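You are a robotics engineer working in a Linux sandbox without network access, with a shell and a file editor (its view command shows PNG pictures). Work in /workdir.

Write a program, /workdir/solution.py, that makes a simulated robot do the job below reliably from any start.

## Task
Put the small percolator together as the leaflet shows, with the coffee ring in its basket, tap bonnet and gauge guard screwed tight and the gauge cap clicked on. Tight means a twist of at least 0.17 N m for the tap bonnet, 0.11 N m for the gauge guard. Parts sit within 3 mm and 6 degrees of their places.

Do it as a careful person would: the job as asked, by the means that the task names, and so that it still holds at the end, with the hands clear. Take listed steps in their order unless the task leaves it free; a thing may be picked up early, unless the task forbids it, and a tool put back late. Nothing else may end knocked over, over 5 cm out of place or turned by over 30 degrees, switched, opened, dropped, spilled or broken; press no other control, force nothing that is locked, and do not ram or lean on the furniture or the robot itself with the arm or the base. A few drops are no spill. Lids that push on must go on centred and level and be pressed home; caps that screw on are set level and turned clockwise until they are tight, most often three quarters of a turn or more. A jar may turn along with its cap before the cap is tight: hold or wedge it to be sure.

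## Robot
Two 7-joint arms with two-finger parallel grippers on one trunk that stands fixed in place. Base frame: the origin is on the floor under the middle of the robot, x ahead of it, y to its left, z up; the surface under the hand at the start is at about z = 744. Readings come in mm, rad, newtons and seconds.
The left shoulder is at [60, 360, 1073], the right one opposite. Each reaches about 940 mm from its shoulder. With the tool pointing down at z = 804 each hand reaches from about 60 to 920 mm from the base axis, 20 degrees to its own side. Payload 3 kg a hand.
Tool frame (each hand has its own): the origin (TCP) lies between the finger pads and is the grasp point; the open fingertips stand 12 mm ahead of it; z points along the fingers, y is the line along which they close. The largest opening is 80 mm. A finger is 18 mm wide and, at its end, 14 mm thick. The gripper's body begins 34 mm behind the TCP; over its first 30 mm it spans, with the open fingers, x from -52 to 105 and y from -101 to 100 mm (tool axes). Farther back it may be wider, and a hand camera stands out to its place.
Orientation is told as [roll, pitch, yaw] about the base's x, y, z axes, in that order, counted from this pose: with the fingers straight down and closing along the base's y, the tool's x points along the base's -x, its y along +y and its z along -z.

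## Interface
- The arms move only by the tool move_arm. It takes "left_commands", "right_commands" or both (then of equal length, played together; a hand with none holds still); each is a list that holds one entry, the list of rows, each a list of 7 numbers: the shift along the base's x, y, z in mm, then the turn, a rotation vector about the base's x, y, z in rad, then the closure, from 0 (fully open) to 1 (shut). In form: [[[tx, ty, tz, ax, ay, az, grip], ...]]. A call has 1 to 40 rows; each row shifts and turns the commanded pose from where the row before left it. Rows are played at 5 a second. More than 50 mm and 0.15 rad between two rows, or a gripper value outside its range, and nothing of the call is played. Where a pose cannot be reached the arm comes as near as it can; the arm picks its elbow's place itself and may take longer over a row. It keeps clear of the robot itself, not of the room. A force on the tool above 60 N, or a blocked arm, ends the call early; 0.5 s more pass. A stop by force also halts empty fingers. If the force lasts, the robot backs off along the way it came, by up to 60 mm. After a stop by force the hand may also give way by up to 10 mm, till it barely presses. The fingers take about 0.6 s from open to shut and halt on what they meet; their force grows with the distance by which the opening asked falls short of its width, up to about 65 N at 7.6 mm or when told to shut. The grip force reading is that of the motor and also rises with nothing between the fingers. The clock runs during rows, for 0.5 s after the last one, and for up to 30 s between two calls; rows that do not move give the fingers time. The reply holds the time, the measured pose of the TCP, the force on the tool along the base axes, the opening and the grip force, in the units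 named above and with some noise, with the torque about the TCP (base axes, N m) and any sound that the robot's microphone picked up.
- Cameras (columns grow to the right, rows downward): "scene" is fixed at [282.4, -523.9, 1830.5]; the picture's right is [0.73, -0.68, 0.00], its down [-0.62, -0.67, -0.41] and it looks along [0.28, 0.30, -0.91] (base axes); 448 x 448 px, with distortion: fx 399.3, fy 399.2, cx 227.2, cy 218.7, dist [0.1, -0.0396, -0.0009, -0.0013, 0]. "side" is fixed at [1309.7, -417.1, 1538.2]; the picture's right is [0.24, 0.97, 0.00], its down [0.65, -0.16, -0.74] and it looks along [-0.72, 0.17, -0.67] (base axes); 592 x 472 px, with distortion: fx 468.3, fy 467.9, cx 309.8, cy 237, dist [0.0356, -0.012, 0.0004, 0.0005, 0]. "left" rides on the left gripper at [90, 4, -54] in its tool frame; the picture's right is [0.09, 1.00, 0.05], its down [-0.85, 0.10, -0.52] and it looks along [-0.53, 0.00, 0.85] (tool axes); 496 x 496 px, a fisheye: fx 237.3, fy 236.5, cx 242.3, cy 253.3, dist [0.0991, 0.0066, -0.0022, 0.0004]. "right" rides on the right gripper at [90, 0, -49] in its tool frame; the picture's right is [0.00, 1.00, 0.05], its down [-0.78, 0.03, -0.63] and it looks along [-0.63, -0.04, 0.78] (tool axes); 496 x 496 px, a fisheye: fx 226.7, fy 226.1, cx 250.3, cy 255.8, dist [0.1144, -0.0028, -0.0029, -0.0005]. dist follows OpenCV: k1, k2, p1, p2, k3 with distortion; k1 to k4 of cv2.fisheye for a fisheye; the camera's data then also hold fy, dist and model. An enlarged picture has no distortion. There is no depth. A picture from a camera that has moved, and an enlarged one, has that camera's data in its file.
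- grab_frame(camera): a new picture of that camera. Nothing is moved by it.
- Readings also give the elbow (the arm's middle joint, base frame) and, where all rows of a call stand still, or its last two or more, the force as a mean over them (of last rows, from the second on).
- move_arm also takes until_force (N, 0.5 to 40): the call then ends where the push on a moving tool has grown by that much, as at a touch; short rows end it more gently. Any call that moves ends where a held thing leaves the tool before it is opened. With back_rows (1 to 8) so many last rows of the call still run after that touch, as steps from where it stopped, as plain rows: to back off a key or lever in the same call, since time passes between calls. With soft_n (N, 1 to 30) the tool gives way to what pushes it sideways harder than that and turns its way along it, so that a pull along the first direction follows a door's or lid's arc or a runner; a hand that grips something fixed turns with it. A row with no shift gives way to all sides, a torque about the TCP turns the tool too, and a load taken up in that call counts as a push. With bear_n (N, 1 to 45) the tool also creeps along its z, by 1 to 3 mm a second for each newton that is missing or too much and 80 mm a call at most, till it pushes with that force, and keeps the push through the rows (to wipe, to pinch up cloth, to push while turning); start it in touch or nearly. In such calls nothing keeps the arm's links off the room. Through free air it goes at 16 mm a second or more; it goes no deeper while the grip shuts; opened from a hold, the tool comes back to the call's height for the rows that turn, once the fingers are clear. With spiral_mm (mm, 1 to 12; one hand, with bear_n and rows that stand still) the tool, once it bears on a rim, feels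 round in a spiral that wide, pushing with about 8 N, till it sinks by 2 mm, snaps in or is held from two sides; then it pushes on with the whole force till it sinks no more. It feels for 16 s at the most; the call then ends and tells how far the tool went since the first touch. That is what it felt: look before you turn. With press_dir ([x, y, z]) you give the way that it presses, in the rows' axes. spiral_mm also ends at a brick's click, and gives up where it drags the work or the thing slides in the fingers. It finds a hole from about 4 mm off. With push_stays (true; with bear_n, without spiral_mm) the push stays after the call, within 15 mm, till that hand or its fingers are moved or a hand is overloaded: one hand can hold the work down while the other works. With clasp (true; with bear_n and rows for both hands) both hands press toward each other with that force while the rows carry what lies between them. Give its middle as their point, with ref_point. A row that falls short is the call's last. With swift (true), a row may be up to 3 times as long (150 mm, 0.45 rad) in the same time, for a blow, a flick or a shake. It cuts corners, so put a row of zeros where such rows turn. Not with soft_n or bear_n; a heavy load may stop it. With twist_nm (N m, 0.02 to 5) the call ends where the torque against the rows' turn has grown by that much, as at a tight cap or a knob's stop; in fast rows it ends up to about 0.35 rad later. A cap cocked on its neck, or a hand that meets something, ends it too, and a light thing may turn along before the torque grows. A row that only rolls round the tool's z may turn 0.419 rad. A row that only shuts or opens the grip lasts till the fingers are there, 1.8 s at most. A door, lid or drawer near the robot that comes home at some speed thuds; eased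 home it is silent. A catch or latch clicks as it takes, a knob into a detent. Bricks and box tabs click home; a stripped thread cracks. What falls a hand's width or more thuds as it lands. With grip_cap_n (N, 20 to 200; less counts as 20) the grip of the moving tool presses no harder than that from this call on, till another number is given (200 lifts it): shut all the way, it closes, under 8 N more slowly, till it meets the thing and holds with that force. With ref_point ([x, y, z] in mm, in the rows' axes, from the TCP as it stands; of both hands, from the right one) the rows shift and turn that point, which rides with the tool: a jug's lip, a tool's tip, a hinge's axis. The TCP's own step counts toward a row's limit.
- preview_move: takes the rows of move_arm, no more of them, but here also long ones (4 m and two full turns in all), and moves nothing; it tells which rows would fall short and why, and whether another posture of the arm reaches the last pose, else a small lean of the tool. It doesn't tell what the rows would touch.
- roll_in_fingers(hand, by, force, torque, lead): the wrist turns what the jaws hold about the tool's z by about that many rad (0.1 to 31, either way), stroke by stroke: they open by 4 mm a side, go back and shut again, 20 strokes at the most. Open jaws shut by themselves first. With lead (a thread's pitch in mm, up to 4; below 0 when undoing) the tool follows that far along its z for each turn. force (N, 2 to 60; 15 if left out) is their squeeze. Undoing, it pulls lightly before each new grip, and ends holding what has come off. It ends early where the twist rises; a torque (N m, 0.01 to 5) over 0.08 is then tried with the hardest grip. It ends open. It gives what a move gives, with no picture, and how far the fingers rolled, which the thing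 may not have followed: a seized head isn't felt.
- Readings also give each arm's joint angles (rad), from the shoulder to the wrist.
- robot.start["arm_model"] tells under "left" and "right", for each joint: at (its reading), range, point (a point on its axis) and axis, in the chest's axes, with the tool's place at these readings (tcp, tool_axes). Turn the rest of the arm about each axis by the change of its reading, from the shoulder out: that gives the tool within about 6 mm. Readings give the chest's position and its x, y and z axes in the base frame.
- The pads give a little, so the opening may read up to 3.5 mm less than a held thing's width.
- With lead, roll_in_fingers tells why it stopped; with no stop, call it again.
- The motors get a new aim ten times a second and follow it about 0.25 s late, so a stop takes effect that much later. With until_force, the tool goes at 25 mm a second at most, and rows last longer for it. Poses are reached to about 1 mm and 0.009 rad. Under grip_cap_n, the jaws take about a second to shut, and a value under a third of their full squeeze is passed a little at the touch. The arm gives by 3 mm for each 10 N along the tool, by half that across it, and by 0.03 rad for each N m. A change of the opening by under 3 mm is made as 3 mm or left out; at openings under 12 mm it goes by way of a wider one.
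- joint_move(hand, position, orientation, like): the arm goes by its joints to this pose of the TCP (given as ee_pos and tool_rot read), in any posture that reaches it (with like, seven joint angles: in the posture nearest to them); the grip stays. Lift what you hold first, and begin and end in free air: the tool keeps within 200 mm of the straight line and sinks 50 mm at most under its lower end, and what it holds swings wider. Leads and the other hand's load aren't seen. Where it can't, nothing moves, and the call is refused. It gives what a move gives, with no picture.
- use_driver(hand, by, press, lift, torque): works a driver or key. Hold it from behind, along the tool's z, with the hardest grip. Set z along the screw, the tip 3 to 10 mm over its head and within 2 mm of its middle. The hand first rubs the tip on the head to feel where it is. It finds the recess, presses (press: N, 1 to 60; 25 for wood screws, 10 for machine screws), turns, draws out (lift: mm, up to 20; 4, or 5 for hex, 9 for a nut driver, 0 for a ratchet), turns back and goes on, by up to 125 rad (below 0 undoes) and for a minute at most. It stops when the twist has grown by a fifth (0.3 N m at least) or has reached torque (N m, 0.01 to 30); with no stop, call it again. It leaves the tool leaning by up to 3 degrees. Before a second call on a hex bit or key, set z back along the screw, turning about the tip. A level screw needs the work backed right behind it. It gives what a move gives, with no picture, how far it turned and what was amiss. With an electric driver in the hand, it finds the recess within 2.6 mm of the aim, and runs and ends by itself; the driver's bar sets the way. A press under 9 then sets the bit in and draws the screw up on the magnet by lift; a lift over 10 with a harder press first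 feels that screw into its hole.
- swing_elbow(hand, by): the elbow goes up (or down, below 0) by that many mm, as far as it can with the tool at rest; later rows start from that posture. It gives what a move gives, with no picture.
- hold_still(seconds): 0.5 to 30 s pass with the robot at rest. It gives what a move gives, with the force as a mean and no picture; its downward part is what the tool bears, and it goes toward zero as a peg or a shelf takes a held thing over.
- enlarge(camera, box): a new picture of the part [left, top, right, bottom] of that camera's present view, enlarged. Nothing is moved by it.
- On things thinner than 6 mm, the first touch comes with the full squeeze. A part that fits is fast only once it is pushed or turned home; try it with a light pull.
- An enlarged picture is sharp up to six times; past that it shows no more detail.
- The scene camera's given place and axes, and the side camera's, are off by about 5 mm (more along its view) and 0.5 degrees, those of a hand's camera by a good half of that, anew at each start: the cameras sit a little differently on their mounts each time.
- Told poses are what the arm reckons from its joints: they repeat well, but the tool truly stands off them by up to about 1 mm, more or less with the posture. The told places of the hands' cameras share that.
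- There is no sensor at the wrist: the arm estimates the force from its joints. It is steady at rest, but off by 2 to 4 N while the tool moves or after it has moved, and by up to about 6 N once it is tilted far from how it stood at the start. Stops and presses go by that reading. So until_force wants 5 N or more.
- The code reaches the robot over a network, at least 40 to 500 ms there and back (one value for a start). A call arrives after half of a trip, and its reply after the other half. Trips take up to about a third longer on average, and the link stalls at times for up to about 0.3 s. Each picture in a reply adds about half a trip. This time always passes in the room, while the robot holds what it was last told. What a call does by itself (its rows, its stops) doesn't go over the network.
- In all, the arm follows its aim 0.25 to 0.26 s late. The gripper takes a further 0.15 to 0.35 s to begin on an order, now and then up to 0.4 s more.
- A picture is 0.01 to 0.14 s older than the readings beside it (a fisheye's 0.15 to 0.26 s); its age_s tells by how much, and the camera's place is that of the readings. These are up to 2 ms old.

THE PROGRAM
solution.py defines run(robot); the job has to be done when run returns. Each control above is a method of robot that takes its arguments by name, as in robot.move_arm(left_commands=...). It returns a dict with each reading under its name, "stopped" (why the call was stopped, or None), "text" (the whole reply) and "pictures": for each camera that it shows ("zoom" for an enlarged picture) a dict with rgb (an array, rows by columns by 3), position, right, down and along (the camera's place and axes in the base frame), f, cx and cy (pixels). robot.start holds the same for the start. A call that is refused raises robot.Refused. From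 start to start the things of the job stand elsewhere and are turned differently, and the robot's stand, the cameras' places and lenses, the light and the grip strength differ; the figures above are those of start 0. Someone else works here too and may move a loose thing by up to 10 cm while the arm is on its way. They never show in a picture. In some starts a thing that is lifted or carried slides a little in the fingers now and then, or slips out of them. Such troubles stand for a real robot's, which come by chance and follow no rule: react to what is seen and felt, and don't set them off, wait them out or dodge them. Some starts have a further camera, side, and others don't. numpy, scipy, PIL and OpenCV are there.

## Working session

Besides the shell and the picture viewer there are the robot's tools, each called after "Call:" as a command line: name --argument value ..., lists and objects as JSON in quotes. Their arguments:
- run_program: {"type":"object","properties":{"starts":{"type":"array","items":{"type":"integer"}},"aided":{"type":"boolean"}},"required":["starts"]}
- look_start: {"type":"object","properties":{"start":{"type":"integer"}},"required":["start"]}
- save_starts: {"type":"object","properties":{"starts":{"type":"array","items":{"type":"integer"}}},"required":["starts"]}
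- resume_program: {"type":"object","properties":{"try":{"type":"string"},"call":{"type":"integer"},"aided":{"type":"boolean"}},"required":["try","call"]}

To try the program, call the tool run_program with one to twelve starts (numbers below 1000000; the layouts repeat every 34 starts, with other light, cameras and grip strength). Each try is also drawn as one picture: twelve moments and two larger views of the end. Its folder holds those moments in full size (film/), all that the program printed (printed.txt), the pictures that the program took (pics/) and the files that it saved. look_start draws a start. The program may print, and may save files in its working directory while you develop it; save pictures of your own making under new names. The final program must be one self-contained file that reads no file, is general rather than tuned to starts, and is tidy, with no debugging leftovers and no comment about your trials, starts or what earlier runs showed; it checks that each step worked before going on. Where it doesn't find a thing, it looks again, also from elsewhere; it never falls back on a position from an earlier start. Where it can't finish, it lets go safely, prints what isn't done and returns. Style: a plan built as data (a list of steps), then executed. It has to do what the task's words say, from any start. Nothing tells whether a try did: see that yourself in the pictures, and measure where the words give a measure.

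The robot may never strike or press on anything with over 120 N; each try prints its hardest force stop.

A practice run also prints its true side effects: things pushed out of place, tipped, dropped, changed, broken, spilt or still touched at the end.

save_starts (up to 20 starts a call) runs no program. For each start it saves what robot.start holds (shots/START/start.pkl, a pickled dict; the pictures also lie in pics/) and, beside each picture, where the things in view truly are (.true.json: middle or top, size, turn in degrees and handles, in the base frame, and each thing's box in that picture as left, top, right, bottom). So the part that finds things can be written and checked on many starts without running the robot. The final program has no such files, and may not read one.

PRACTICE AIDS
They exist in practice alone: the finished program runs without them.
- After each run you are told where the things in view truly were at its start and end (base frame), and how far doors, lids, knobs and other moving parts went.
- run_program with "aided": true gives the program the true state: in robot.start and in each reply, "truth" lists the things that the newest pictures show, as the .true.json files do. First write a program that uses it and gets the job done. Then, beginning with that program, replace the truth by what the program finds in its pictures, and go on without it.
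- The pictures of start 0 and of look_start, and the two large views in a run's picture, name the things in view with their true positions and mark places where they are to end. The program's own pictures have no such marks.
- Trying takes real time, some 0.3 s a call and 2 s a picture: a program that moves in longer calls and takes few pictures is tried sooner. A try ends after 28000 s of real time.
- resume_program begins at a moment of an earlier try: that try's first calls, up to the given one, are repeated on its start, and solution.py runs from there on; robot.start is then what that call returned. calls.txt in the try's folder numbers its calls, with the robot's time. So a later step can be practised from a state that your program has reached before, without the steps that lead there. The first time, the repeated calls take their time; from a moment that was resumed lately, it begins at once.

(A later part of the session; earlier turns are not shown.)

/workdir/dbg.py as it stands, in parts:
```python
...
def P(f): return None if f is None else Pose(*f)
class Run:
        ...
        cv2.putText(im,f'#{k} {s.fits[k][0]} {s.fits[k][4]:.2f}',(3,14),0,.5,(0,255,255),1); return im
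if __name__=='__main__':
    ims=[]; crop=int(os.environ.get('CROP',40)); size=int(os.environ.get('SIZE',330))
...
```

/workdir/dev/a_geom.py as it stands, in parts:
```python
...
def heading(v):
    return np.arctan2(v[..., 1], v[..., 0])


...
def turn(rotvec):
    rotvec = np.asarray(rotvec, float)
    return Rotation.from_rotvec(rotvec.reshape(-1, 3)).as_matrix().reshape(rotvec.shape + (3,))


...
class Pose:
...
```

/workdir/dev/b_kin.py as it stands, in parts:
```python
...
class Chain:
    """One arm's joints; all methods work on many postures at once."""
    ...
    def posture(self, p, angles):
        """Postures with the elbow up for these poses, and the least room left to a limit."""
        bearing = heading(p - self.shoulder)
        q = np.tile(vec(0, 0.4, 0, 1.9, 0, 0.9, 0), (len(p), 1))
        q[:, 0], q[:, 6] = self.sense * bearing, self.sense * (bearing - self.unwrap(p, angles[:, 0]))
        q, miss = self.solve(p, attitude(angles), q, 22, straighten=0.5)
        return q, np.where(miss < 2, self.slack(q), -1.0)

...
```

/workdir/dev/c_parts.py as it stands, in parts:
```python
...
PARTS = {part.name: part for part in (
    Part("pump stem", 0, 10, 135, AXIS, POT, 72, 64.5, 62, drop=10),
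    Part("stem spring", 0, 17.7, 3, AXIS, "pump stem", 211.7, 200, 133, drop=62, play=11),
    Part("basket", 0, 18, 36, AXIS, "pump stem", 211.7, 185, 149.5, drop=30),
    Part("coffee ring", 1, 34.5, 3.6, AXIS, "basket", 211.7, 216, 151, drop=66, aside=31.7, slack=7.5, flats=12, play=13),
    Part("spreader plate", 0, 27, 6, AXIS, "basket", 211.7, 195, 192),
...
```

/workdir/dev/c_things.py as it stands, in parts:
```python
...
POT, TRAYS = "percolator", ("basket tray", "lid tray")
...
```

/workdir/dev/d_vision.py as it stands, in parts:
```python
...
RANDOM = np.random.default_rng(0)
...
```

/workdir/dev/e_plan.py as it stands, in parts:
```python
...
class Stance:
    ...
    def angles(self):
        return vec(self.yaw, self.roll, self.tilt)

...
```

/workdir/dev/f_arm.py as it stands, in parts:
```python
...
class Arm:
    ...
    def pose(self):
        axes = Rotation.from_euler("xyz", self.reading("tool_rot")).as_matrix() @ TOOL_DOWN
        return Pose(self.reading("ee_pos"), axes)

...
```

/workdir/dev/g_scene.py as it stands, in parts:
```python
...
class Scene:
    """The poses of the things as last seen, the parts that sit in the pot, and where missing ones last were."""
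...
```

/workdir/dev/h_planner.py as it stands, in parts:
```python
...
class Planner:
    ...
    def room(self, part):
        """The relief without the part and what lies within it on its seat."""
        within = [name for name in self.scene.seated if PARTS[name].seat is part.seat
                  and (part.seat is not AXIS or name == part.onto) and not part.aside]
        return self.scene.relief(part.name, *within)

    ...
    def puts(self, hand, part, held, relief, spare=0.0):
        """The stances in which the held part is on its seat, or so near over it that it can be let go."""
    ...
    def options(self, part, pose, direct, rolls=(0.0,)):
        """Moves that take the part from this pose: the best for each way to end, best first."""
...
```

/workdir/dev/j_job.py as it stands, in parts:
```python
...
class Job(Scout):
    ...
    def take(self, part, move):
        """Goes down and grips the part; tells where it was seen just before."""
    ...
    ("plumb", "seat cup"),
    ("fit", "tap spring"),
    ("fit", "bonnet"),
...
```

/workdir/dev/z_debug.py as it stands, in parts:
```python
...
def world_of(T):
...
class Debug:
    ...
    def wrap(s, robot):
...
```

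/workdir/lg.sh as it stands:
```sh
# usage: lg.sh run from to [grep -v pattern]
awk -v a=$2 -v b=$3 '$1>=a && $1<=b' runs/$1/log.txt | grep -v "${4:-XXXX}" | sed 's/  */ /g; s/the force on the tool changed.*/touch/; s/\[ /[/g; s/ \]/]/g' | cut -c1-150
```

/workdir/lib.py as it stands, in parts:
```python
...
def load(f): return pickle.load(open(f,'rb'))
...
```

```bash
cd /workdir && export OMP_NUM_THREADS=1 OPENBLAS_NUM_THREADS=1 && cat rs.py ed.py && cat dev/b_kin.py && cat > t9.py <<'EOF'
from dbg import *
from types import SimpleNamespace as NS
def state(d,*step):
    calls,st,table,poses,seated,hands=load(f'runs/{d}/states.pkl')[step]
    sc=Scene(table); sc.poses={k:Pose(*v) for k,v in poses.items()}; sc.seated=seated
    H=[NS(chain=Chain(st,h),aim=Pose(*x[2]),side=h,offset=lambda s:99,bracket=Pose(*x[0]),part=None) for h,x in zip(('left','right'),hands)]
    return sc,H,Planner(H,sc)
if __name__=='__main__':
    sc,H,PL=state('040_start22','fit','tap spring'); s=PARTS['tap spring']
    for m in PL.options(s,sc.poses[s.name],True):
        print(m.hand.side,np.degrees(m.take.angles),m.take.cost,[(round(np.degrees(p.yaw)),round(p.cost,1),round((p.pose@m.held).p[2]-sc.table-90,1)) for p in PL.puts(m.hand,s,m.held,PL.room(s))])
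    m=next(PL.options(s,sc.poses[s.name],True))
    for k in range(8):
        held=m.held@Pose(RANDOM.normal(0,.4,3),turn(RANDOM.normal(0,.006,3)))
        ps=PL.puts(m.hand,s,held,PL.room(s))
        print([(round(np.degrees(p.yaw)),round(p.cost,1),round((p.pose@held).p[2]-sc.table-90,1),m.hand.chain.posture(p.p[None],p.angles[None])[1]) for p in ps])
EOF
python3 t9.py
```

```text
# usage: rs.py run action part [count] -> builds a solution that resumes at that step
import sys,pickle,base64,os
S=pickle.load(open(f'runs/{sys.argv[1]}/states.pkl','rb')); key=[k for k in S if k[0]==sys.argv[2] and sys.argv[3] in k[-1]][0]
n=int(sys.argv[4]) if len(sys.argv)>4 else 20
open('dev/xr.py','w').write(f'''
import base64
STATE = pickle.loads(base64.b64decode({base64.b64encode(pickle.dumps(S[key]))!r}))
PLAN = PLAN[[step[:2] for step in PLAN].index({key!r}) - {os.environ.get('BACK',0)}:][:{n}]
def _init(self, robot):
    D.calls, st, table, poses, seated, hands = STATE
    for pic in st["pictures"].values(): pic["rgb"] = np.zeros((496, 496, 3), np.uint8)
    robot.start = {{**st, **hands[0][4], **hands[1][4]}}
    Scout.__init__(self, robot); self.turned = dict.fromkeys(PARTS, 0.0)
    self.scene.table, self.scene.poses, self.scene.seated = table, {{k: Pose(*v) for k, v in poses.items()}}, seated
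    for h, (b, m, a, c, r) in zip(self.hands, hands): h.bracket, h.mount, h.aim, h.closure = Pose(*b), Pose(*m), Pose(*a), c
Job.__init__ = _init
''')
os.system('sh mk.sh xr.py'); print('call',S[key][0])
def sub(f,a,b):
    f='/workdir/dev/'+f+'.py'
    s=open(f).read(); assert s.count(a)==1,(f,a,s.count(a)); open(f,'w').write(s.replace(a,b))
# ---------------------------------------------------------------- kinematics

class Chain:
    """One arm's joints; all methods work on many postures at once."""

    def __init__(self, start, side):
        model, axes = start["arm_model"][side], np.array(start["chest axes"])
        chest = Pose(np.array(start["chest position"]), axes.T)
        self.at = np.array(model["at"])
        self.low, self.high = np.array(model["range"]).T
        self.points = chest.out(np.array(model["point"]))
        self.axes = unit(np.array(model["axis"]) @ axes)
        tool_axes = Rotation.from_matrix(np.array(model["tool_axes"]).T).as_matrix()
        self.tool = chest @ Pose(np.array(model["tcp"]), tool_axes)
        self.shoulder = self.points[0]
        self.sense = np.sign(self.axes[0, 2])

    def forward(self, q):
        """The tool's place and axes, and each joint's point and axis."""
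        R, shift = np.tile(np.eye(3), (len(q), 1, 1)), np.zeros((len(q), 3))
        points, axes = [], []
        for point, axis, angle in zip(self.points, self.axes, (q - self.at).T):
            points.append(R @ point + shift)
            axes.append(R @ axis)
            K = np.cross(np.eye(3), axis)
            R = R @ (np.eye(3) + np.multiply.outer(np.sin(angle), K)
                     + np.multiply.outer(1 - np.cos(angle), K @ K))
            shift = points[-1] - R @ point
        return R @ self.tool.p + shift, R @ self.tool.R, np.stack(points, 1), np.stack(axes, 1)

    def solve(self, p, R, q, rounds, straighten=0.0):
        """Postures for the poses, by least steps from q, and by how many mm each misses."""
        for _ in range(rounds):
            at, axes_now, points, axes = self.forward(q)
            error = np.c_[(p - at) / 300, rotvec(R @ axes_now.transpose(0, 2, 1))]
            miss = 300 * norm(error)
            error *= np.minimum(1, 120 / (miss + 1e-9))[:, None]
            Jt = np.concatenate([np.cross(axes, at[:, None] - points) / 300, axes], 2)
            J = Jt.transpose(0, 2, 1)
            pull = -straighten * q * (np.arange(7) == 2)
            step = np.linalg.solve(J @ Jt + 2e-3 * np.eye(6), (error - apply(J, pull))[..., None])
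            q = np.clip(q + pull + (Jt @ step)[..., 0], self.low, self.high)
        return q, miss

    def unwrap(self, p, yaw):
        """The yaw among its equals that the last joint can take at p."""
        middle = heading(p - self.shoulder) - self.sense * (self.low[6] + self.high[6]) / 2
        return middle + wrap(yaw - middle)

    def posture(self, p, angles):
        """Postures with the elbow up for these poses, and the least room left to a limit."""
        bearing = heading(p - self.shoulder)
        q = np.tile(vec(0, 0.4, 0, 1.9, 0, 0.9, 0), (len(p), 1))
        q[:, 0], q[:, 6] = self.sense * bearing, self.sense * (bearing - self.unwrap(p, angles[:, 0]))
        q, miss = self.solve(p, attitude(angles), q, 22, straighten=0.5)
        return q, np.where(miss < 2, self.slack(q), -1.0)

    def slack(self, q):
        stretched = q[:, 3] - 0.6
        return np.minimum(np.minimum(q - self.low, self.high - q).min(1), stretched)

    def underside(self, q):
        """The low points of balls that fill the wrist, the forearm and the elbow."""
        _, _, points, axes = self.forward(q)
        wrist, across = points[:, 5], axes[:, 5]
        back = axes[:, 4] * np.sign(np.sum(axes[:, 4] * (points[:, 3] - wrist), 1))[:, None]
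        balls = [(points[:, 3], 70)] + [(wrist + along * back + aside * across, radius) for along, aside, radius in (
            (0, 0, 55), (0, 75, 52), (0, -75, 52), (75, 80, 38), (75, -80, 38), (140, 60, 40),
            (140, -60, 40), (220, 0, 60), (300, 0, 62), (380, 0, 62))]
        rim = np.r_[[-UP], 0.8 * level(np.arange(6) * pi / 3) - 0.6 * UP]
        return np.concatenate([centre[:, None] + radius * rim for centre, radius in balls], 1)


left [-90.   0.  15.] 0.8437549340080581 [(-15, np.float64(4.8), np.float64(5.9))]
left [-90.   0.  22.] 1.6023673344207352 [(-30, np.float64(4.4), np.float64(5.9)), (-15, np.float64(4.5), np.float64(5.9)), (-45, np.float64(5.5), np.float64(5.9)), (0, np.float64(5.6), np.float64(5.9)), (15, np.float64(5.6), np.float64(5.9))]
left [-105.    0.   28.] 3.3827591619578246 [(-30, np.float64(4.2), np.float64(5.9)), (-45, np.float64(4.2), np.float64(5.9)), (-15, np.float64(4.3), np.float64(5.9)), (0, np.float64(4.4), np.float64(5.9)), (15, np.float64(4.5), np.float64(5.9))]
left [ 75.   0. -48.] 7.211559642837789 [(-195, np.float64(10.2), np.float64(5.9)), (-210, np.float64(12.2), np.float64(12.6)), (-180, np.float64(12.9), np.float64(12.9))]
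left [ 75.   0. -54.] 14.149995591351153 [(-195, np.float64(8.9), np.float64(1.8)), (-210, np.float64(9.6), np.float64(1.8)), (-180, np.float64(9.8), np.float64(1.8)), (-165, np.float64(10.4), np.float64(1.8)), (-225, np.float64(10.5), np.float64(1.8)), (-240, np.float64(11.1), np.float64(1.8)), (-150, np.float64(11.1), np.float64(1.8))]
[(-15, np.float64(4.9), np.float64(6.2), array([0.79]))]
[(-15, np.float64(4.8), np.float64(5.7), array([0.81]))]
[(-15, np.float64(4.7), np.float64(5.5), array([0.8]))]
[(-15, np.float64(4.8), np.float64(6.0), array([0.79]))]
[(-15, np.float64(4.8), np.float64(5.7), array([0.8]))]
[]
[]
[]
```

```bash
cd /workdir && sh lg.sh 040_start33 266 500 "suspect\|examine\|tray\|travel\|refine\|held\| pot perc" | sed 's/tilt.*pot/pot/; s/lean 0.0 //' | cut -c1-120 | head -150
```

```text
 266 374 inspect tap spring m 0.47 s 0.56 d [0.1 -0.1 -0.6] lean 0.1 err [-1.9 -0.2 -0.5] #147
 266 374 off [-0.06 0.1 -0.63] 0.06
 266 374 TRUE [-1.02 0.71 91.] pot [729.46 -139.51 732.] -87.0
 266 374 STEP fit bonnet
 266 374 plan left direct [16. 0. -54.] [-30. -0. 50.] 21.2
 272 389 plan left direct [16. 0. -54.] [-30. 0. 50.] 17.39
 274 401 at bonnet m 0.64 s 1.00 d [-0. -0. 0.1] lean 103.7 err [-0.2 -0.2 1.] #151
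 275 403 shut gap 34.7 miss [-0.3 0.27 0.]
 285 418 lowered to 93.1 floor 90.9 off [0.11 -0.07] F [-2.3 1.9 4.1]
 286 418 TRUE [-0.03 -1.13 94.] pot [729.43 -139.01 732.] -86.0
 289 423 inspect bonnet m 0.57 s 1.00 d [0.3 -0.3 -0.4] lean 0.2 err [-0.1 -0.7 -0.1] #159
 289 423 off [-0.33 0.3 -0.4] 0.23
 289 423 TRUE [-0.03 -1.13 94.] pot [729.43 -139.01 732.] -86.0
 289 423 STEP screw bonnet 0.17
 297 434 centre bonnet m 0.68 s 1.00 d [0.1 0. 0.1] err [-0.5 -0.3 0.] #160
 297 434 TRUE [-0.03 -1.13 94.] pot [729.43 -139.01 732.] -86.0
 299 438 centre bonnet m 0.65 s 1.00 d [0.1 -0.1 0.1] err [-0.4 -0.4 0.1] #161
 299 438 TRUE [-0.03 -1.13 94.] pot [729.43 -139.01 732.] -86.0
 301 444 stroke 85 grip 0 F [-0.7 0.1 -0.1] T -0.16 twist 0.01
 302 444 centre bonnet m 0.70 s 0.95 d [0.2 -1.4 -0.8] err [0.1 0.3 -0.7] #162
 302 444 TRUE [1.04 -0.2 94.] pot [729.43 -140.01 732.] -86.0
 305 448 centre bonnet m 0.62 s 0.94 d [0.5 -0.3 0.1] err [0.8 -0.4 -0.6] #164
 305 448 TRUE [1.04 -0.2 94.] pot [729.43 -140.01 732.] -86.0
 308 455 stroke 85 grip 0 F [-2.9 0. 1.1] T -0.36 twist -0.11
 311 463 stroke 85 grip 0 F [-2.3 1.2 0.9] T -0.23 twist 0.01
 314 472 stroke 85 grip 0 F [-2.9 -0.4 0.5] T -0.23 twist 0.05
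 315 472 centre bonnet m 0.65 s 0.95 d [-2.2 -1.1 -1.1] err [0.4 0.2 -0.7] #165
 315 472 TRUE [-0.03 -1.13 93.] pot [726.43 -140.01 732.] -86.0
 318 476 centre bonnet m 0.52 s 0.95 d [0. -0.4 0.2] err [0.2 -0.8 -0.5] #167
 318 476 TRUE [-0.03 -1.13 93.] pot [726.43 -140.01 732.] -86.0
 321 482 stroke 85 grip 0 F [-2.8 0.6 0.4] T -0.3 twist -0.02
 324 491 stroke 85 grip 0 F [-2.6 1.8 -0.6] T -0.13 twist 0.01
 325 491 centre bonnet m 0.66 s 0.95 d [-1.9 -1. -1.1] err [0.4 0.4 -0.6] #168
 325 491 TRUE [-0.03 0.65 92.] pot [724.46 -140.51 732.] -87.0
 328 495 centre bonnet m 0.54 s 0.94 d [-0. 0.3 0.2] err [0.4 0. -0.4] #170
 328 495 TRUE [-0.03 0.65 92.] pot [724.46 -140.51 732.] -87.0
 331 502 stroke 85 grip 0 F [-2.6 0.2 0.6] T -0.3 twist -0.03
 332 502 centre bonnet m 0.64 s 0.95 d [-0.9 -1.9 -0.5] err [0.7 -0.2 0.1] #171
 332 502 TRUE [-0.03 0.65 91.] pot [722.46 -140.51 732.] -87.0
 335 506 centre bonnet m 0.60 s 0.94 d [-0. -0. -0.1] err [-0.2 -0.7 0.1] #173
 335 506 TRUE [-0.03 0.65 91.] pot [722.46 -140.51 732.] -87.0
 338 513 stroke 85 grip 0 F [-3.1 0.2 1.] T -0.27 twist 0.02
 339 513 centre bonnet m 0.64 s 0.93 d [-0.3 -0.9 -0.2] err [0.5 0.3 -0.1] #174
 339 513 TRUE [-0.03 -1.13 91.] pot [721.43 -141.01 732.] -86.0
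 341 516 centre bonnet m 0.61 s 0.93 d [-0.1 0.1 0.] err [0.2 -0.3 -0.1] #175
 341 516 TRUE [-0.03 -1.13 91.] pot [721.43 -141.01 732.] -86.0
 344 523 stroke 85 grip 0 F [-2.2 0.7 0.5] T -0.24 twist 0.02
 347 531 stroke 85 grip 0 F [-2.7 -0.7 1.2] T -0.13 twist 0.15
 348 531 centre bonnet m 0.64 s 0.94 d [-1.7 -1.3 -0.9] err [0.2 0.2 -0.1] #176
 348 531 TRUE [-0.03 0.65 90.] pot [719.46 -141.51 732.] -87.0
 351 535 centre bonnet m 0.60 s 0.94 d [-0. 0.3 0.] err [0.2 0.1 -0.] #178
 351 535 TRUE [-0.03 0.65 90.] pot [719.46 -141.51 732.] -87.0
 354 540 stroke 7 grip 34 F [0.5 -0.1 0.1] T -0.05 twist -0.02
 355 540 centre bonnet m 0.68 s 0.93 d [0.1 0.1 0.] err [0.3 0.2 0.] #179
 355 540 TRUE [-0.03 0.65 90.] pot [719.46 -141.51 732.] -87.0
 358 547 stroke 85 grip 0 F [-2. 0.6 -0.3] T -0.36 twist -0.1
 361 556 stroke 85 grip 0 F [-2.5 0.6 -0.6] T -0.18 twist 0.01
 362 556 centre bonnet m 0.62 s 0.93 d [-1.6 -0.7 -0.6] err [0.5 0.1 -0.5] #180
 362 556 TRUE [-0.08 -0.35 90.] pot [717.46 -141.51 732.] -87.0
 365 559 centre bonnet m 0.59 s 0.93 d [-0.2 0.1 -0.] err [-0. -0.4 -0.6] #182
 365 559 TRUE [-0.08 -0.35 90.] pot [717.46 -141.51 732.] -87.0
 368 565 stroke 23 grip 0 F [0.3 0.3 0.5] T -0.17 twist 0.02
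 371 570 stroke 15 grip 34 F [-2.4 1.8 0.5] T 0.18 twist 0.29
 372 570 centre bonnet m 0.67 s 0.93 d [0.2 0.8 -0.2] err [0.3 0.4 -0.8] #183
 372 570 TRUE [-0.08 -0.35 90.] pot [717.46 -141.51 732.] -87.0
 376 576 stroke 7 grip 40 F [-2.6 1.7 0.4] T 0.08 twist 0.25
 377 576 centre bonnet m 0.67 s 0.94 d [0.1 0.9 0.] err [0.7 -0.1 -0.7] #185
 377 576 TRUE [0.88 0.4 90.] pot [717.48 -142.01 732.] -88.0
 381 581 stroke 7 grip 46 F [1. 3.3 1.4] T 0.37 twist 0.52
 383 582 centre bonnet m 0.68 s 1.00 d [1.6 1.2 0.2] err [-0.3 -0.8 0.4] #187
 383 582 TRUE [0.97 -0.6 89.] pot [718.46 -151.49 732.] -93.0
 385 582 inspect bonnet m 0.77 s 1.00 d [-0.1 0.1 -0.1] lean 0.5 err [0.4 -0.7 0.2] #190
 385 582 off [0.07 -0.08 -0.09] 0.49
 385 582 TRUE [0.97 -0.6 89.] pot [718.46 -151.49 732.] -93.0
 385 582 STEP fit gauge guard
 385 582 plan right direct [90. 0. 0.] [45. 0. -0.] 3.98
 398 605 plan right direct [90. 0. 0.] [45. 0. -0.] 0.43
 400 608 at gauge guard m 0.82 s 0.89 d [-0.2 -0. 0.2] err [-0.8 0.6 -0.1] #193
 401 611 shut gap 22.1 miss [0.53 -0.23 0.]
 410 621 lowered to 86.06 floor 84.5 off [0.06 -0.62] F [-2. -0.7 5.2]
 411 621 TRUE [0.33 -0.51 87.5] pot [717.46 -152.49 732.] -93.0
 414 625 inspect gauge guard m 0.71 s 1.00 d [-0.1 0.3 0.1] lean 0.3 err [-0.6 -1.1 -0.4] #201
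 414 625 off [0.08 -0.31 0.06] 0.27
 414 625 TRUE [0.33 -0.51 87.5] pot [717.46 -152.49 732.] -93.0
 414 625 STEP screw gauge guard 0.11
 417 629 centre gauge guard m 0.78 s 1.00 d [-0.5 0.1 0.5] err [-1.4 0.7 0.1] #202
 417 629 TRUE [0.33 -0.51 87.5] pot [717.46 -152.49 732.] -93.0
 419 632 centre gauge guard m 0.72 s 1.00 d [0.1 -0.1 -0.1] err [-1.3 0.6 -0.1] #203
 419 632 TRUE [0.33 -0.51 87.5] pot [717.46 -152.49 732.] -93.0
 421 638 stroke 85 grip 0 F [-0.5 -0.2 0.] T -0.06 twist 0.01
 422 638 centre gauge guard m 0.70 s 1.00 d [0.2 0.1 -0.8] err [-1.4 -0.1 0.1] #204
 422 638 TRUE [0.28 0.49 86.5] pot [718.46 -152.49 732.] -93.0
 424 641 centre gauge guard m 0.55 s 1.00 d [0.1 -0.8 0.] err [-0.1 0.6 0.2] #205
 424 641 TRUE [0.28 0.49 86.5] pot [718.46 -152.49 732.] -93.0
 427 648 stroke 85 grip 0 F [-0.1 0. 0.] T 0.07 twist -0.02
 430 656 stroke 85 grip 0 F [0.3 -0.8 0.] T -0.12 twist 0.01
 433 666 stroke 85 grip 0 F [-1.5 -1.7 0.1] T -0.17 twist -0.13
 434 666 centre gauge guard m 0.71 s 1.00 d [-0.8 -0.1 -1.2] err [-0.4 -0.2 -0.1] #206
 434 666 TRUE [1.33 -0.45 85.5] pot [718.46 -153.49 732.] -93.0
 436 670 centre gauge guard m 0.67 s 1.00 d [0. -0.2 0.1] err [-0.2 0.2 0.] #207
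 436 670 TRUE [1.33 -0.45 85.5] pot [718.46 -153.49 732.] -93.0
 439 677 stroke 85 grip 0 F [0.7 0.1 0.2] T -0.02 twist 0.01
 442 687 stroke 85 grip 0 F [-0.5 -1.3 -0.3] T -0.18 twist -0.05
 445 695 stroke 85 grip 0 F [-0.5 -0.5 0.] T -0.09 twist -0.03
 446 695 centre gauge guard m 0.73 s 1.00 d [-1.3 -0.5 -1.] err [-0.4 0.2 -0.] #208
 446 695 TRUE [1.28 0.54 84.5] pot [717.46 -153.49 732.] -93.0
 449 699 centre gauge guard m 0.69 s 1.00 d [0. -0.6 -0.1] err [0.2 -0.2 -0.1] #210
 449 699 TRUE [1.28 0.54 84.5] pot [717.46 -153.49 732.] -93.0
 452 706 stroke 85 grip 0 F [-0.1 -0.3 -0.1] T -0.07 twist -0.02
 455 714 stroke 85 grip 0 F [-0.5 -0.5 -0.1] T -0.02 twist -0.01
 458 723 stroke 85 grip 0 F [-0.2 -0.9 -0.1] T -0.08 twist 0.0
 459 723 centre gauge guard m 0.72 s 1.00 d [-1.6 -0.1 -1.1] err [-0.4 -0. -0.2] #211
 459 723 TRUE [2.33 -0.4 83.5] pot [717.46 -154.49 732.] -93.0
 462 726 centre gauge guard m 0.69 s 1.00 d [0.1 -0.6 -0.1] err [-0. -0.2 -0.2] #213
 462 726 TRUE [2.33 -0.4 83.5] pot [717.46 -154.49 732.] -93.0
 465 733 stroke 85 grip 0 F [0. 0. -0.1] T 0.0 twist 0.02
 468 743 stroke 85 grip 0 F [0. -0.6 0.2] T -0.13 twist -0.13
 471 750 stroke 30 grip 0 F [0.7 -0.3 0.] T -0.16 twist -0.04
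 472 750 centre gauge guard m 0.55 s 1.00 d [-1.7 -0.1 -0.5] err [-0.8 0.2 0.2] #214
 472 750 TRUE [2.33 -0.4 82.5] pot [717.46 -155.49 732.] -93.0
 475 752 centre gauge guard m 0.62 s 1.00 d [0.3 -0.3 0.] err [-0.3 0.3 0.3] #216
 475 752 TRUE [2.33 -0.4 82.5] pot [717.46 -155.49 732.] -93.0
 478 758 stroke 15 grip 28 F [0.1 -0.1 0.1] T 0.0 twist 0.05
 479 758 centre gauge guard m 0.74 s 1.00 d [-0.6 0.1 0.] err [-2. -0. 0.3] #217
 479 758 TRUE [2.38 -1.4 82.5] pot [717.46 -155.49 732.] -93.0
 483 765 stroke 15 grip 28 F [-0.5 -0.5 0.3] T 0.05 twist 0.13
 484 765 centre gauge guard m 0.67 s 1.00 d [0.7 0.5 -0.3] err [-1.3 0.5 0.] #219
 484 765 TRUE [0.74 0.46 82.5] pot [717.43 -154.99 732.] -94.0
 488 770 stroke 7 grip 34 F [-2.1 2.2 0.2] T 0.26 twist 0.37
 489 770 centre gauge guard m 0.75 s 1.00 d [1.7 0.7 0.2] err [-1.3 0.1 0.3] #221
 489 770 TRUE [0.97 -0.28 82.5] pot [725.07 -162.95 732.] -100.0
 493 776 stroke 7 grip 34 F [-1.4 2. 0.2] T 0.27 twist 0.3
 495 777 centre gauge guard m 0.83 s 1.00 d [1. 0.7 -0.] err [-2.3 0.1 0.3] #223
 495 777 TRUE [2.06 -0.87 82.5] pot [733.4 -171.86 732.] -106.0
 497 777 inspect gauge guard m 0.82 s 1.00 d [-0.2 -0.2 0.3] lean 0.2 err [-0.6 -1.7 -0.1] #226
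 497 777 off [0.1 0.21 0.28] 0.23
 497 777 TRUE [2.06 -0.87 82.5] pot [733.4 -171.86 732.] -106.0
 497 777 STEP fit sight tube
 497 777 plan right direct [60. 0. 0.] [60. 0. -0.] 4.27
```

```bash
cd /workdir && cat > ty2.py <<'EOF'
from dbg import *
for d in sorted(glob.glob('runs/040_start*')):
    r=Run(d); o=[]
    for k,f in enumerate(r.fits):
        if f[0]=='pot' and f[2][2][0]==0.3:
            tr=r.views[f[2][1][0][0]][4]; W=world_of(tr)
            if POT in W: o.append('%.0f'%np.degrees(wrap(heading(P(f[3]).R[:,0])-heading(W[POT].R[:,0])))+'*'*(f[4]<.3))
    print(d[-2:],*o)
EOF
python3 ty2.py; sh lg.sh 040_start26 225 345 "suspect\|examine\|tray\|travel\|refine\| pot perc" | sed 's/yaw.*//; s/lean 0.0 //' | cut -c1-120
```

```text
18 -0 0 -1 -1 0 -0 -1 -0 -0 -0 -0 -0 -1
19 -0 0 -0 -0 -0 -0 -0 -1 -0 -1
22 -1 -0 0 0 -0 -0 0 -1 -1 -0 -1 -0 -1 -1 -1 -0 -0 -1 -1
23 -0 0 -0 -1 -0 -1 -1 -1 -1 -1
24 0 -0 0 0 -0 -0 -1 0 -0 -1 -0 -1 -1 -1
26 0 -0 1 1 0 -0 -0 -0 0 -0 0 -0 0 -1 -1 -1 -1
30 -0 -0 -0 -1 -1 -0 -0 -1 -1 -1 -1 -1 -1 -0 -1
32 -1 0 0 -1 -1 -1 -1 -1 -1 -0
33 0 -0 0 1 1 0 -1 -0 -0 -0 -0 -1 -1 -0 -1 -1
61 -1 -0 -0 -0 -0 -1 -1 -1 -1 -1 -1 -1 -1
62 -1 -0 0 -0 -0 -0 -0 -1 -1 -0 -1 -0 -1 -1 -1 -1 -0 -1
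63
 225 319 at seat cup m 0.84 s 0.82 d [-0.7 0. 0.6] err [-1.2 -0.1 -0.3] #135
 226 322 shut gap 4.8 miss [-1.31 0.16 0.]
 227 322 held seat cup m 0.69 s 0.83 d [0. -0.1 -0.1] lean 0.2 err [-1. 0.3 -0.3] #136
 230 328 held seat cup m 0.64 s 1.00 d [0. -0. -0.] lean 0.3 err [-0.7 -0.2 0.1] #137
 234 331 held seat cup m 0.61 s 1.00 d [-0.2 -0. -0.] lean 0.1 err [-1.1 -0.3 0.3] #139
 235 335 > move_arm stopped in row 14 (left hand): touch
 235 335 lowered to 92.25 floor 71.5 off [0.06 0.2] F [-0.8 0.2 1.6]
 236 335 held seat cup m 0.65 s 0.86 d [0.2 0.1 0.] lean 0.1 err [-0.5 0.2 -0.3] #141
 236 335 TRUE [0.62 0.61 93.] tilt 1 
 240 361 twisted [589.17 -172.98 851.16] to 76.78 F [-0.5 0.2 12.6] gap 4.1
 241 361 TRUE [-0.79 0.71 82.] tilt 3 
 244 365 inspect seat cup m 0.70 s 0.71 d [0.3 -0.6 7.6] lean 1.0 err [-1.5 0.8 -0.] #143
 244 365 off [-0.64 0.29 7.59] 0.95
 244 365 TRUE [-0.79 0.71 82.] tilt 3 
 246 367 inspect seat cup m 0.80 s 0.79 d [0.8 -0.9 7.2] lean 2.2 err [-0.9 0.5 -0.4] #145
 246 367 off [-1.17 0.15 7.18] 2.22
 246 367 TRUE [-0.79 0.71 82.] tilt 3 
 246 367 NOT SEATED
 246 367 plan left direct [-30. 0. 22.] [-45. 0. 24.] 8.58
 250 371 plan left direct [-30. 0. 22.] [-45. 0. 24.] 8.3
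 252 374 at seat cup m 0.75 s 0.64 d [0.3 0. -0.2] lean 2.2 err [-0.3 0.1 -0.7] #147
 253 377 shut gap 4.4 miss [0.46 -0.54 -0.]
 254 377 held seat cup m 0.65 s 0.68 d [-0.2 0.1 -0.] lean 2.7 err [-0.4 0.3 -0.7] #148
 257 393 twisted [591.54 -175.21 850.52] to 76.1 F [0.8 -0.5 9.6] gap 3.4
 258 393 TRUE [-2.2 -0.94 77.] tilt 13 
 261 397 inspect seat cup m 0.51 s 0.53 d [-0. -0.4 3.7] lean 0.4 err [-2.1 1.6 1.] #150
 261 397 off [-0.24 0.29 3.65] 0.45
 261 397 TRUE [-1.43 -0.3 77.] tilt 9 
 263 398 inspect seat cup m 0.57 s 0.55 d [0.9 -0.8 3.5] lean 1.8 err [-1.2 1.2 0.9] #152
 263 398 off [-1.23 0. 3.51] 1.82
 263 398 TRUE [-1.43 -0.3 77.] tilt 9 
 263 398 NOT SEATED
 263 398 plan left direct [-30. 0. 22.] [-45. -0. 24.] 8.34
 267 402 plan left direct [-30. 0. 22.] [-45. -0. 24.] 8.23
 269 405 at seat cup m 0.55 s 0.46 d [0.9 0. -0.7] lean 1.8 err [-0.8 0.7 0.1] #154
 270 408 shut gap 4.4 miss [1.28 -0.4 -0.]
 271 408 held seat cup m 0.33 s 0.64 d [23.5 0.4 17.4] lean 69.0 err [22.6 0.8 17.6] #155
 273 417 > move_arm stopped in row 27 (left hand): touch
 273 417 twisted [600.85 -179.6 860.1] to 106.3 F [-1.6 0.4 1.4] gap 3.4
 274 417 TRUE [-1.54 0.05 77.] tilt 8 
 277 420 inspect seat cup m 0.52 s 0.54 d [0.1 -0.3 3.7] lean 0.2 err [-2.5 1.1 1.1] #157
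 277 420 off [-0.25 0.19 3.73] 0.16
 277 420 TRUE [-1.54 0.05 77.] tilt 8 
 279 421 inspect seat cup m 0.57 s 0.57 d [0.6 -0.6 3.6] lean 1.2 err [-2.4 1. 1.3] #159
 279 421 off [-0.83 0.01 3.59] 1.25
 279 421 TRUE [-1.54 0.05 77.] tilt 8 
 279 421 NOT SEATED
 279 421 plan left direct [-30. 0. 28.] [-45. 0. 29.] 9.53
 283 426 plan left direct [-30. 0. 28.] [-45. 0. 29.] 6.81
 285 430 at seat cup m 0.55 s 0.43 d [1.7 -0. -1.] lean 1.2 err [-1. 0. -0.4] #161
 287 434 shut gap 4.1 miss [1.36 -0.99 -0.]
 288 434 held seat cup m 0.32 s 0.32 d [-0.3 0.2 -0.1] lean 1.7 err [-1.5 0.9 -0.4] #162
 290 444 twisted [589.5 -174.8 849.6] to 74.91 F [-0.4 1. 9.9] gap 3.7
 291 444 TRUE [-0.79 0.71 75.] tilt 10 
 294 448 inspect seat cup m 0.52 s 0.38 d [-0.1 -0.3 1.3] lean 0.3 err [-2. 1.4 0.7] #164
 294 448 off [-0.1 0.29 1.34] 0.32
 294 448 TRUE [-0.79 0.71 75.] tilt 9 
 294 448 STEP plumb seat cup
 296 453 plumb seat cup m 0.89 s 0.77 d [1.1 -0.8 -0.1] lean 8.9 err [0. 0.1 -0.8] #166
 296 453 TRUE [-0.79 0.71 75.] tilt 9 
 296 453 plan right direct [0. 0. 28.] [0. -5. 35.] 11.47
 309 475 plan right direct [-0. 0. 28.] [0. -5. 35.] 7.83
 311 479 at seat cup m 0.55 s 0.38 d [-0.3 0. 0.2] lean 8.9 err [-0.7 0. -0.8] #168
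 312 482 shut gap 4.8 miss [-0. 0.03 0.]
 317 494 twisted [586.68 -174.49 847.16] to 72.9 F [-1.8 1.1 2.9] gap 3.7
 318 494 TRUE [-0.67 0.34 75.] tilt 7 
 323 502 plumb seat cup m 0.87 s 0.80 d [0.9 0.5 -0.] lean 6.0 err [-1.5 -0.7 -0.7] #170
 323 502 TRUE [-0.02 -0.42 75.] tilt 6 
 323 502 plan right direct [-30. 0. 28.] [0. 6. 29.] 9.89
 329 510 plan right direct [-30. 0. 28.] [-0. 6. 29.] 6.82
 331 514 at seat cup m 0.58 s 0.39 d [0.5 0. -0.3] lean 6.0 err [-0.7 -0.8 -1.1] #172
 332 517 shut gap 4.4 miss [-0.18 0.03 -0.]
 333 517 held seat cup m 0.34 s 0.30 d [-0.3 0.9 0.1] lean 6.0 err [-0.9 -0.2 -1.4] #173
 337 528 twisted [585.36 -175.61 847.41] to 73.09 F [-3.9 -0.8 5.6] gap 3.4
 338 528 TRUE [-0.67 0.34 74.] tilt 3 
 343 536 plumb seat cup m 0.77 s 0.60 d [0.2 -0.7 0.1] lean 3.7 err [-2.2 0.4 0.] #175
 343 536 TRUE [-0.67 0.34 74.] tilt 3 
 343 536 STEP fit tap spring
 343 536 plan left direct [-105. 0. 22.] [-45. 0. 22.] 10.71
```

```bash
cd /workdir && F="suspect\|examine\|tray\|travel\|refine\| pot perc\|held\|TRUE\|off \[\|inspect"; sh lg.sh 040_start32 896 942 "$F" | cut -c1-110; echo; sh lg.sh 040_start22 61 153 "$F" | cut -c1-110; echo;  sh lg.sh 040_start63 91 149 "$F" | cut -c1-110
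```

```text
 903 1486 plan right RELAY [-60. -7. -8.] [-60. -7. -8.] 4.57
 908 1500 plan right RELAY [-60. -7. -8.] [-60. -7. -8.] 1.65
 910 1512 at gauge cap m 0.94 s 0.85 d [0.1 -0.1 -0.2] lean 0.0 err [0.2 -0.6 -0.2] #408
 911 1514 shut gap 28.6 miss [-0.37 0.29 -0.]
 920 1525 plan right direct [15. 0. 0.] [30. 0. -0.] 3.1
 927 1532 plan right direct [15. 0. 0.] [30. 0. -0.] 0.2
 929 1537 at gauge cap m 0.95 s 0.84 d [-0. -0.1 0.1] lean 0.5 err [0.1 -0. -0.1] #417
 930 1539 shut gap 29.1 miss [-0.51 0.82 0.]
 938 1546 onto gauge guard m 0.71 s 0.70 d [-0.2 -0.3 0.2] lean 0.1 err [-0.6 -0.4 0.4] #423
 941 1554 pressed 18 short -1.55 F [-3.2 -0.8 18.1] gap 29.1
 942 1557 > move_arm None heard: snap
 942 1557 pressed 28 short -6.25 F [-5.7 -1.4 24.9] gap 29.4

 68 114 plan left RELAY [-15. 0. 8.] [-15. 0. 8.] 3.31
 70 135 at stem spring m 0.64 s 0.92 d [0.3 -0.1 -0.2] lean 0.0 err [-0.4 0. -0.6] #47
 71 138 shut gap 18.2 miss [0.28 -0.16 -0.]
 80 151 plan right direct [30. 0. 8.] [30. -0. 8.] 9.43
 90 170 plan right direct [30. 0. 8.] [30. 0. 8.] 5.76
 92 176 at stem spring m 0.65 s 1.00 d [-0.3 0.1 0.4] lean 0.1 err [-0.5 0.5 -0.6] #58
 93 179 shut gap 18.4 miss [-0.79 0.25 0.]
 101 187 onto pump stem m 0.61 s 0.52 d [0.3 -0.2 -0.3] lean 0.3 err [-1.8 1.1 0.9] #64
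 107 197 STEP fit basket
 107 197 plan left RELAY [-30. 0. 0.] [-30. 0. 0.] 4.54
 116 219 plan left RELAY [-30. 0. 0.] [-30. 0. 0.] 0.84
 118 226 at basket m 0.71 s 0.85 d [-0. 0. -0.] lean 0.0 err [-0.3 -0.1 0.9] #71
 119 229 shut gap 16.4 miss [0.17 -0.66 0.]
 128 242 plan right direct [30. 0. 8.] [30. 0. 8.] 5.17
 135 257 plan right direct [30. 0. 8.] [30. 0. 8.] 1.48
 137 262 at basket m 0.58 s 0.96 d [0.1 -0. 0.] lean 0.1 err [0.1 0.2 -0.3] #76
 138 264 shut gap 17.2 miss [0.09 -0.34 0.]
 147 275 onto pump stem m 0.38 s 0.73 d [1.2 -1. 0.2] lean 0.2 err [-0.2 -0.1 -0.9] #82
 153 287 STEP fit coffee ring
 153 287 plan right direct [35. 0. 22.] [30. 0. 22.] 9.47

 97 155 plan right direct [75. 0. -29.] [45. 0. -29.] 17.31
 103 175 plan right direct [60. 0. -36.] [30. 0. -36.] 19.71
 108 194 plan right RELAY [60. 0. -36.] [60. 0. -36.] 8.81
 110 212 at stem spring m 0.80 s 0.88 d [0.2 0.1 -0.2] lean 0.0 err [-0.6 -0.4 -1.5] #67
 111 215 shut gap 17.9 miss [-0.02 -0.13 0.]
 120 228 plan right direct [15. 0. 0.] [15. 0. -0.] 8.05
 132 239 plan right direct [15. 0. 0.] [15. 0. 0.] 5.27
 134 248 at stem spring m 0.63 s 1.00 d [-0.6 -0.2 0.9] lean 0.1 err [0.2 -0.2 -1.2] #86
 135 250 shut gap 17.9 miss [-0.96 -0.43 0.]
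 143 260 onto pump stem m 0.63 s 0.63 d [-0. 0. -0.1] lean 0.3 err [-0.8 0.2 -0.1] #92
 149 271 STEP fit basket
 149 271 plan right direct [15. 0. 8.] [15. 0. 8.] 5.02
```

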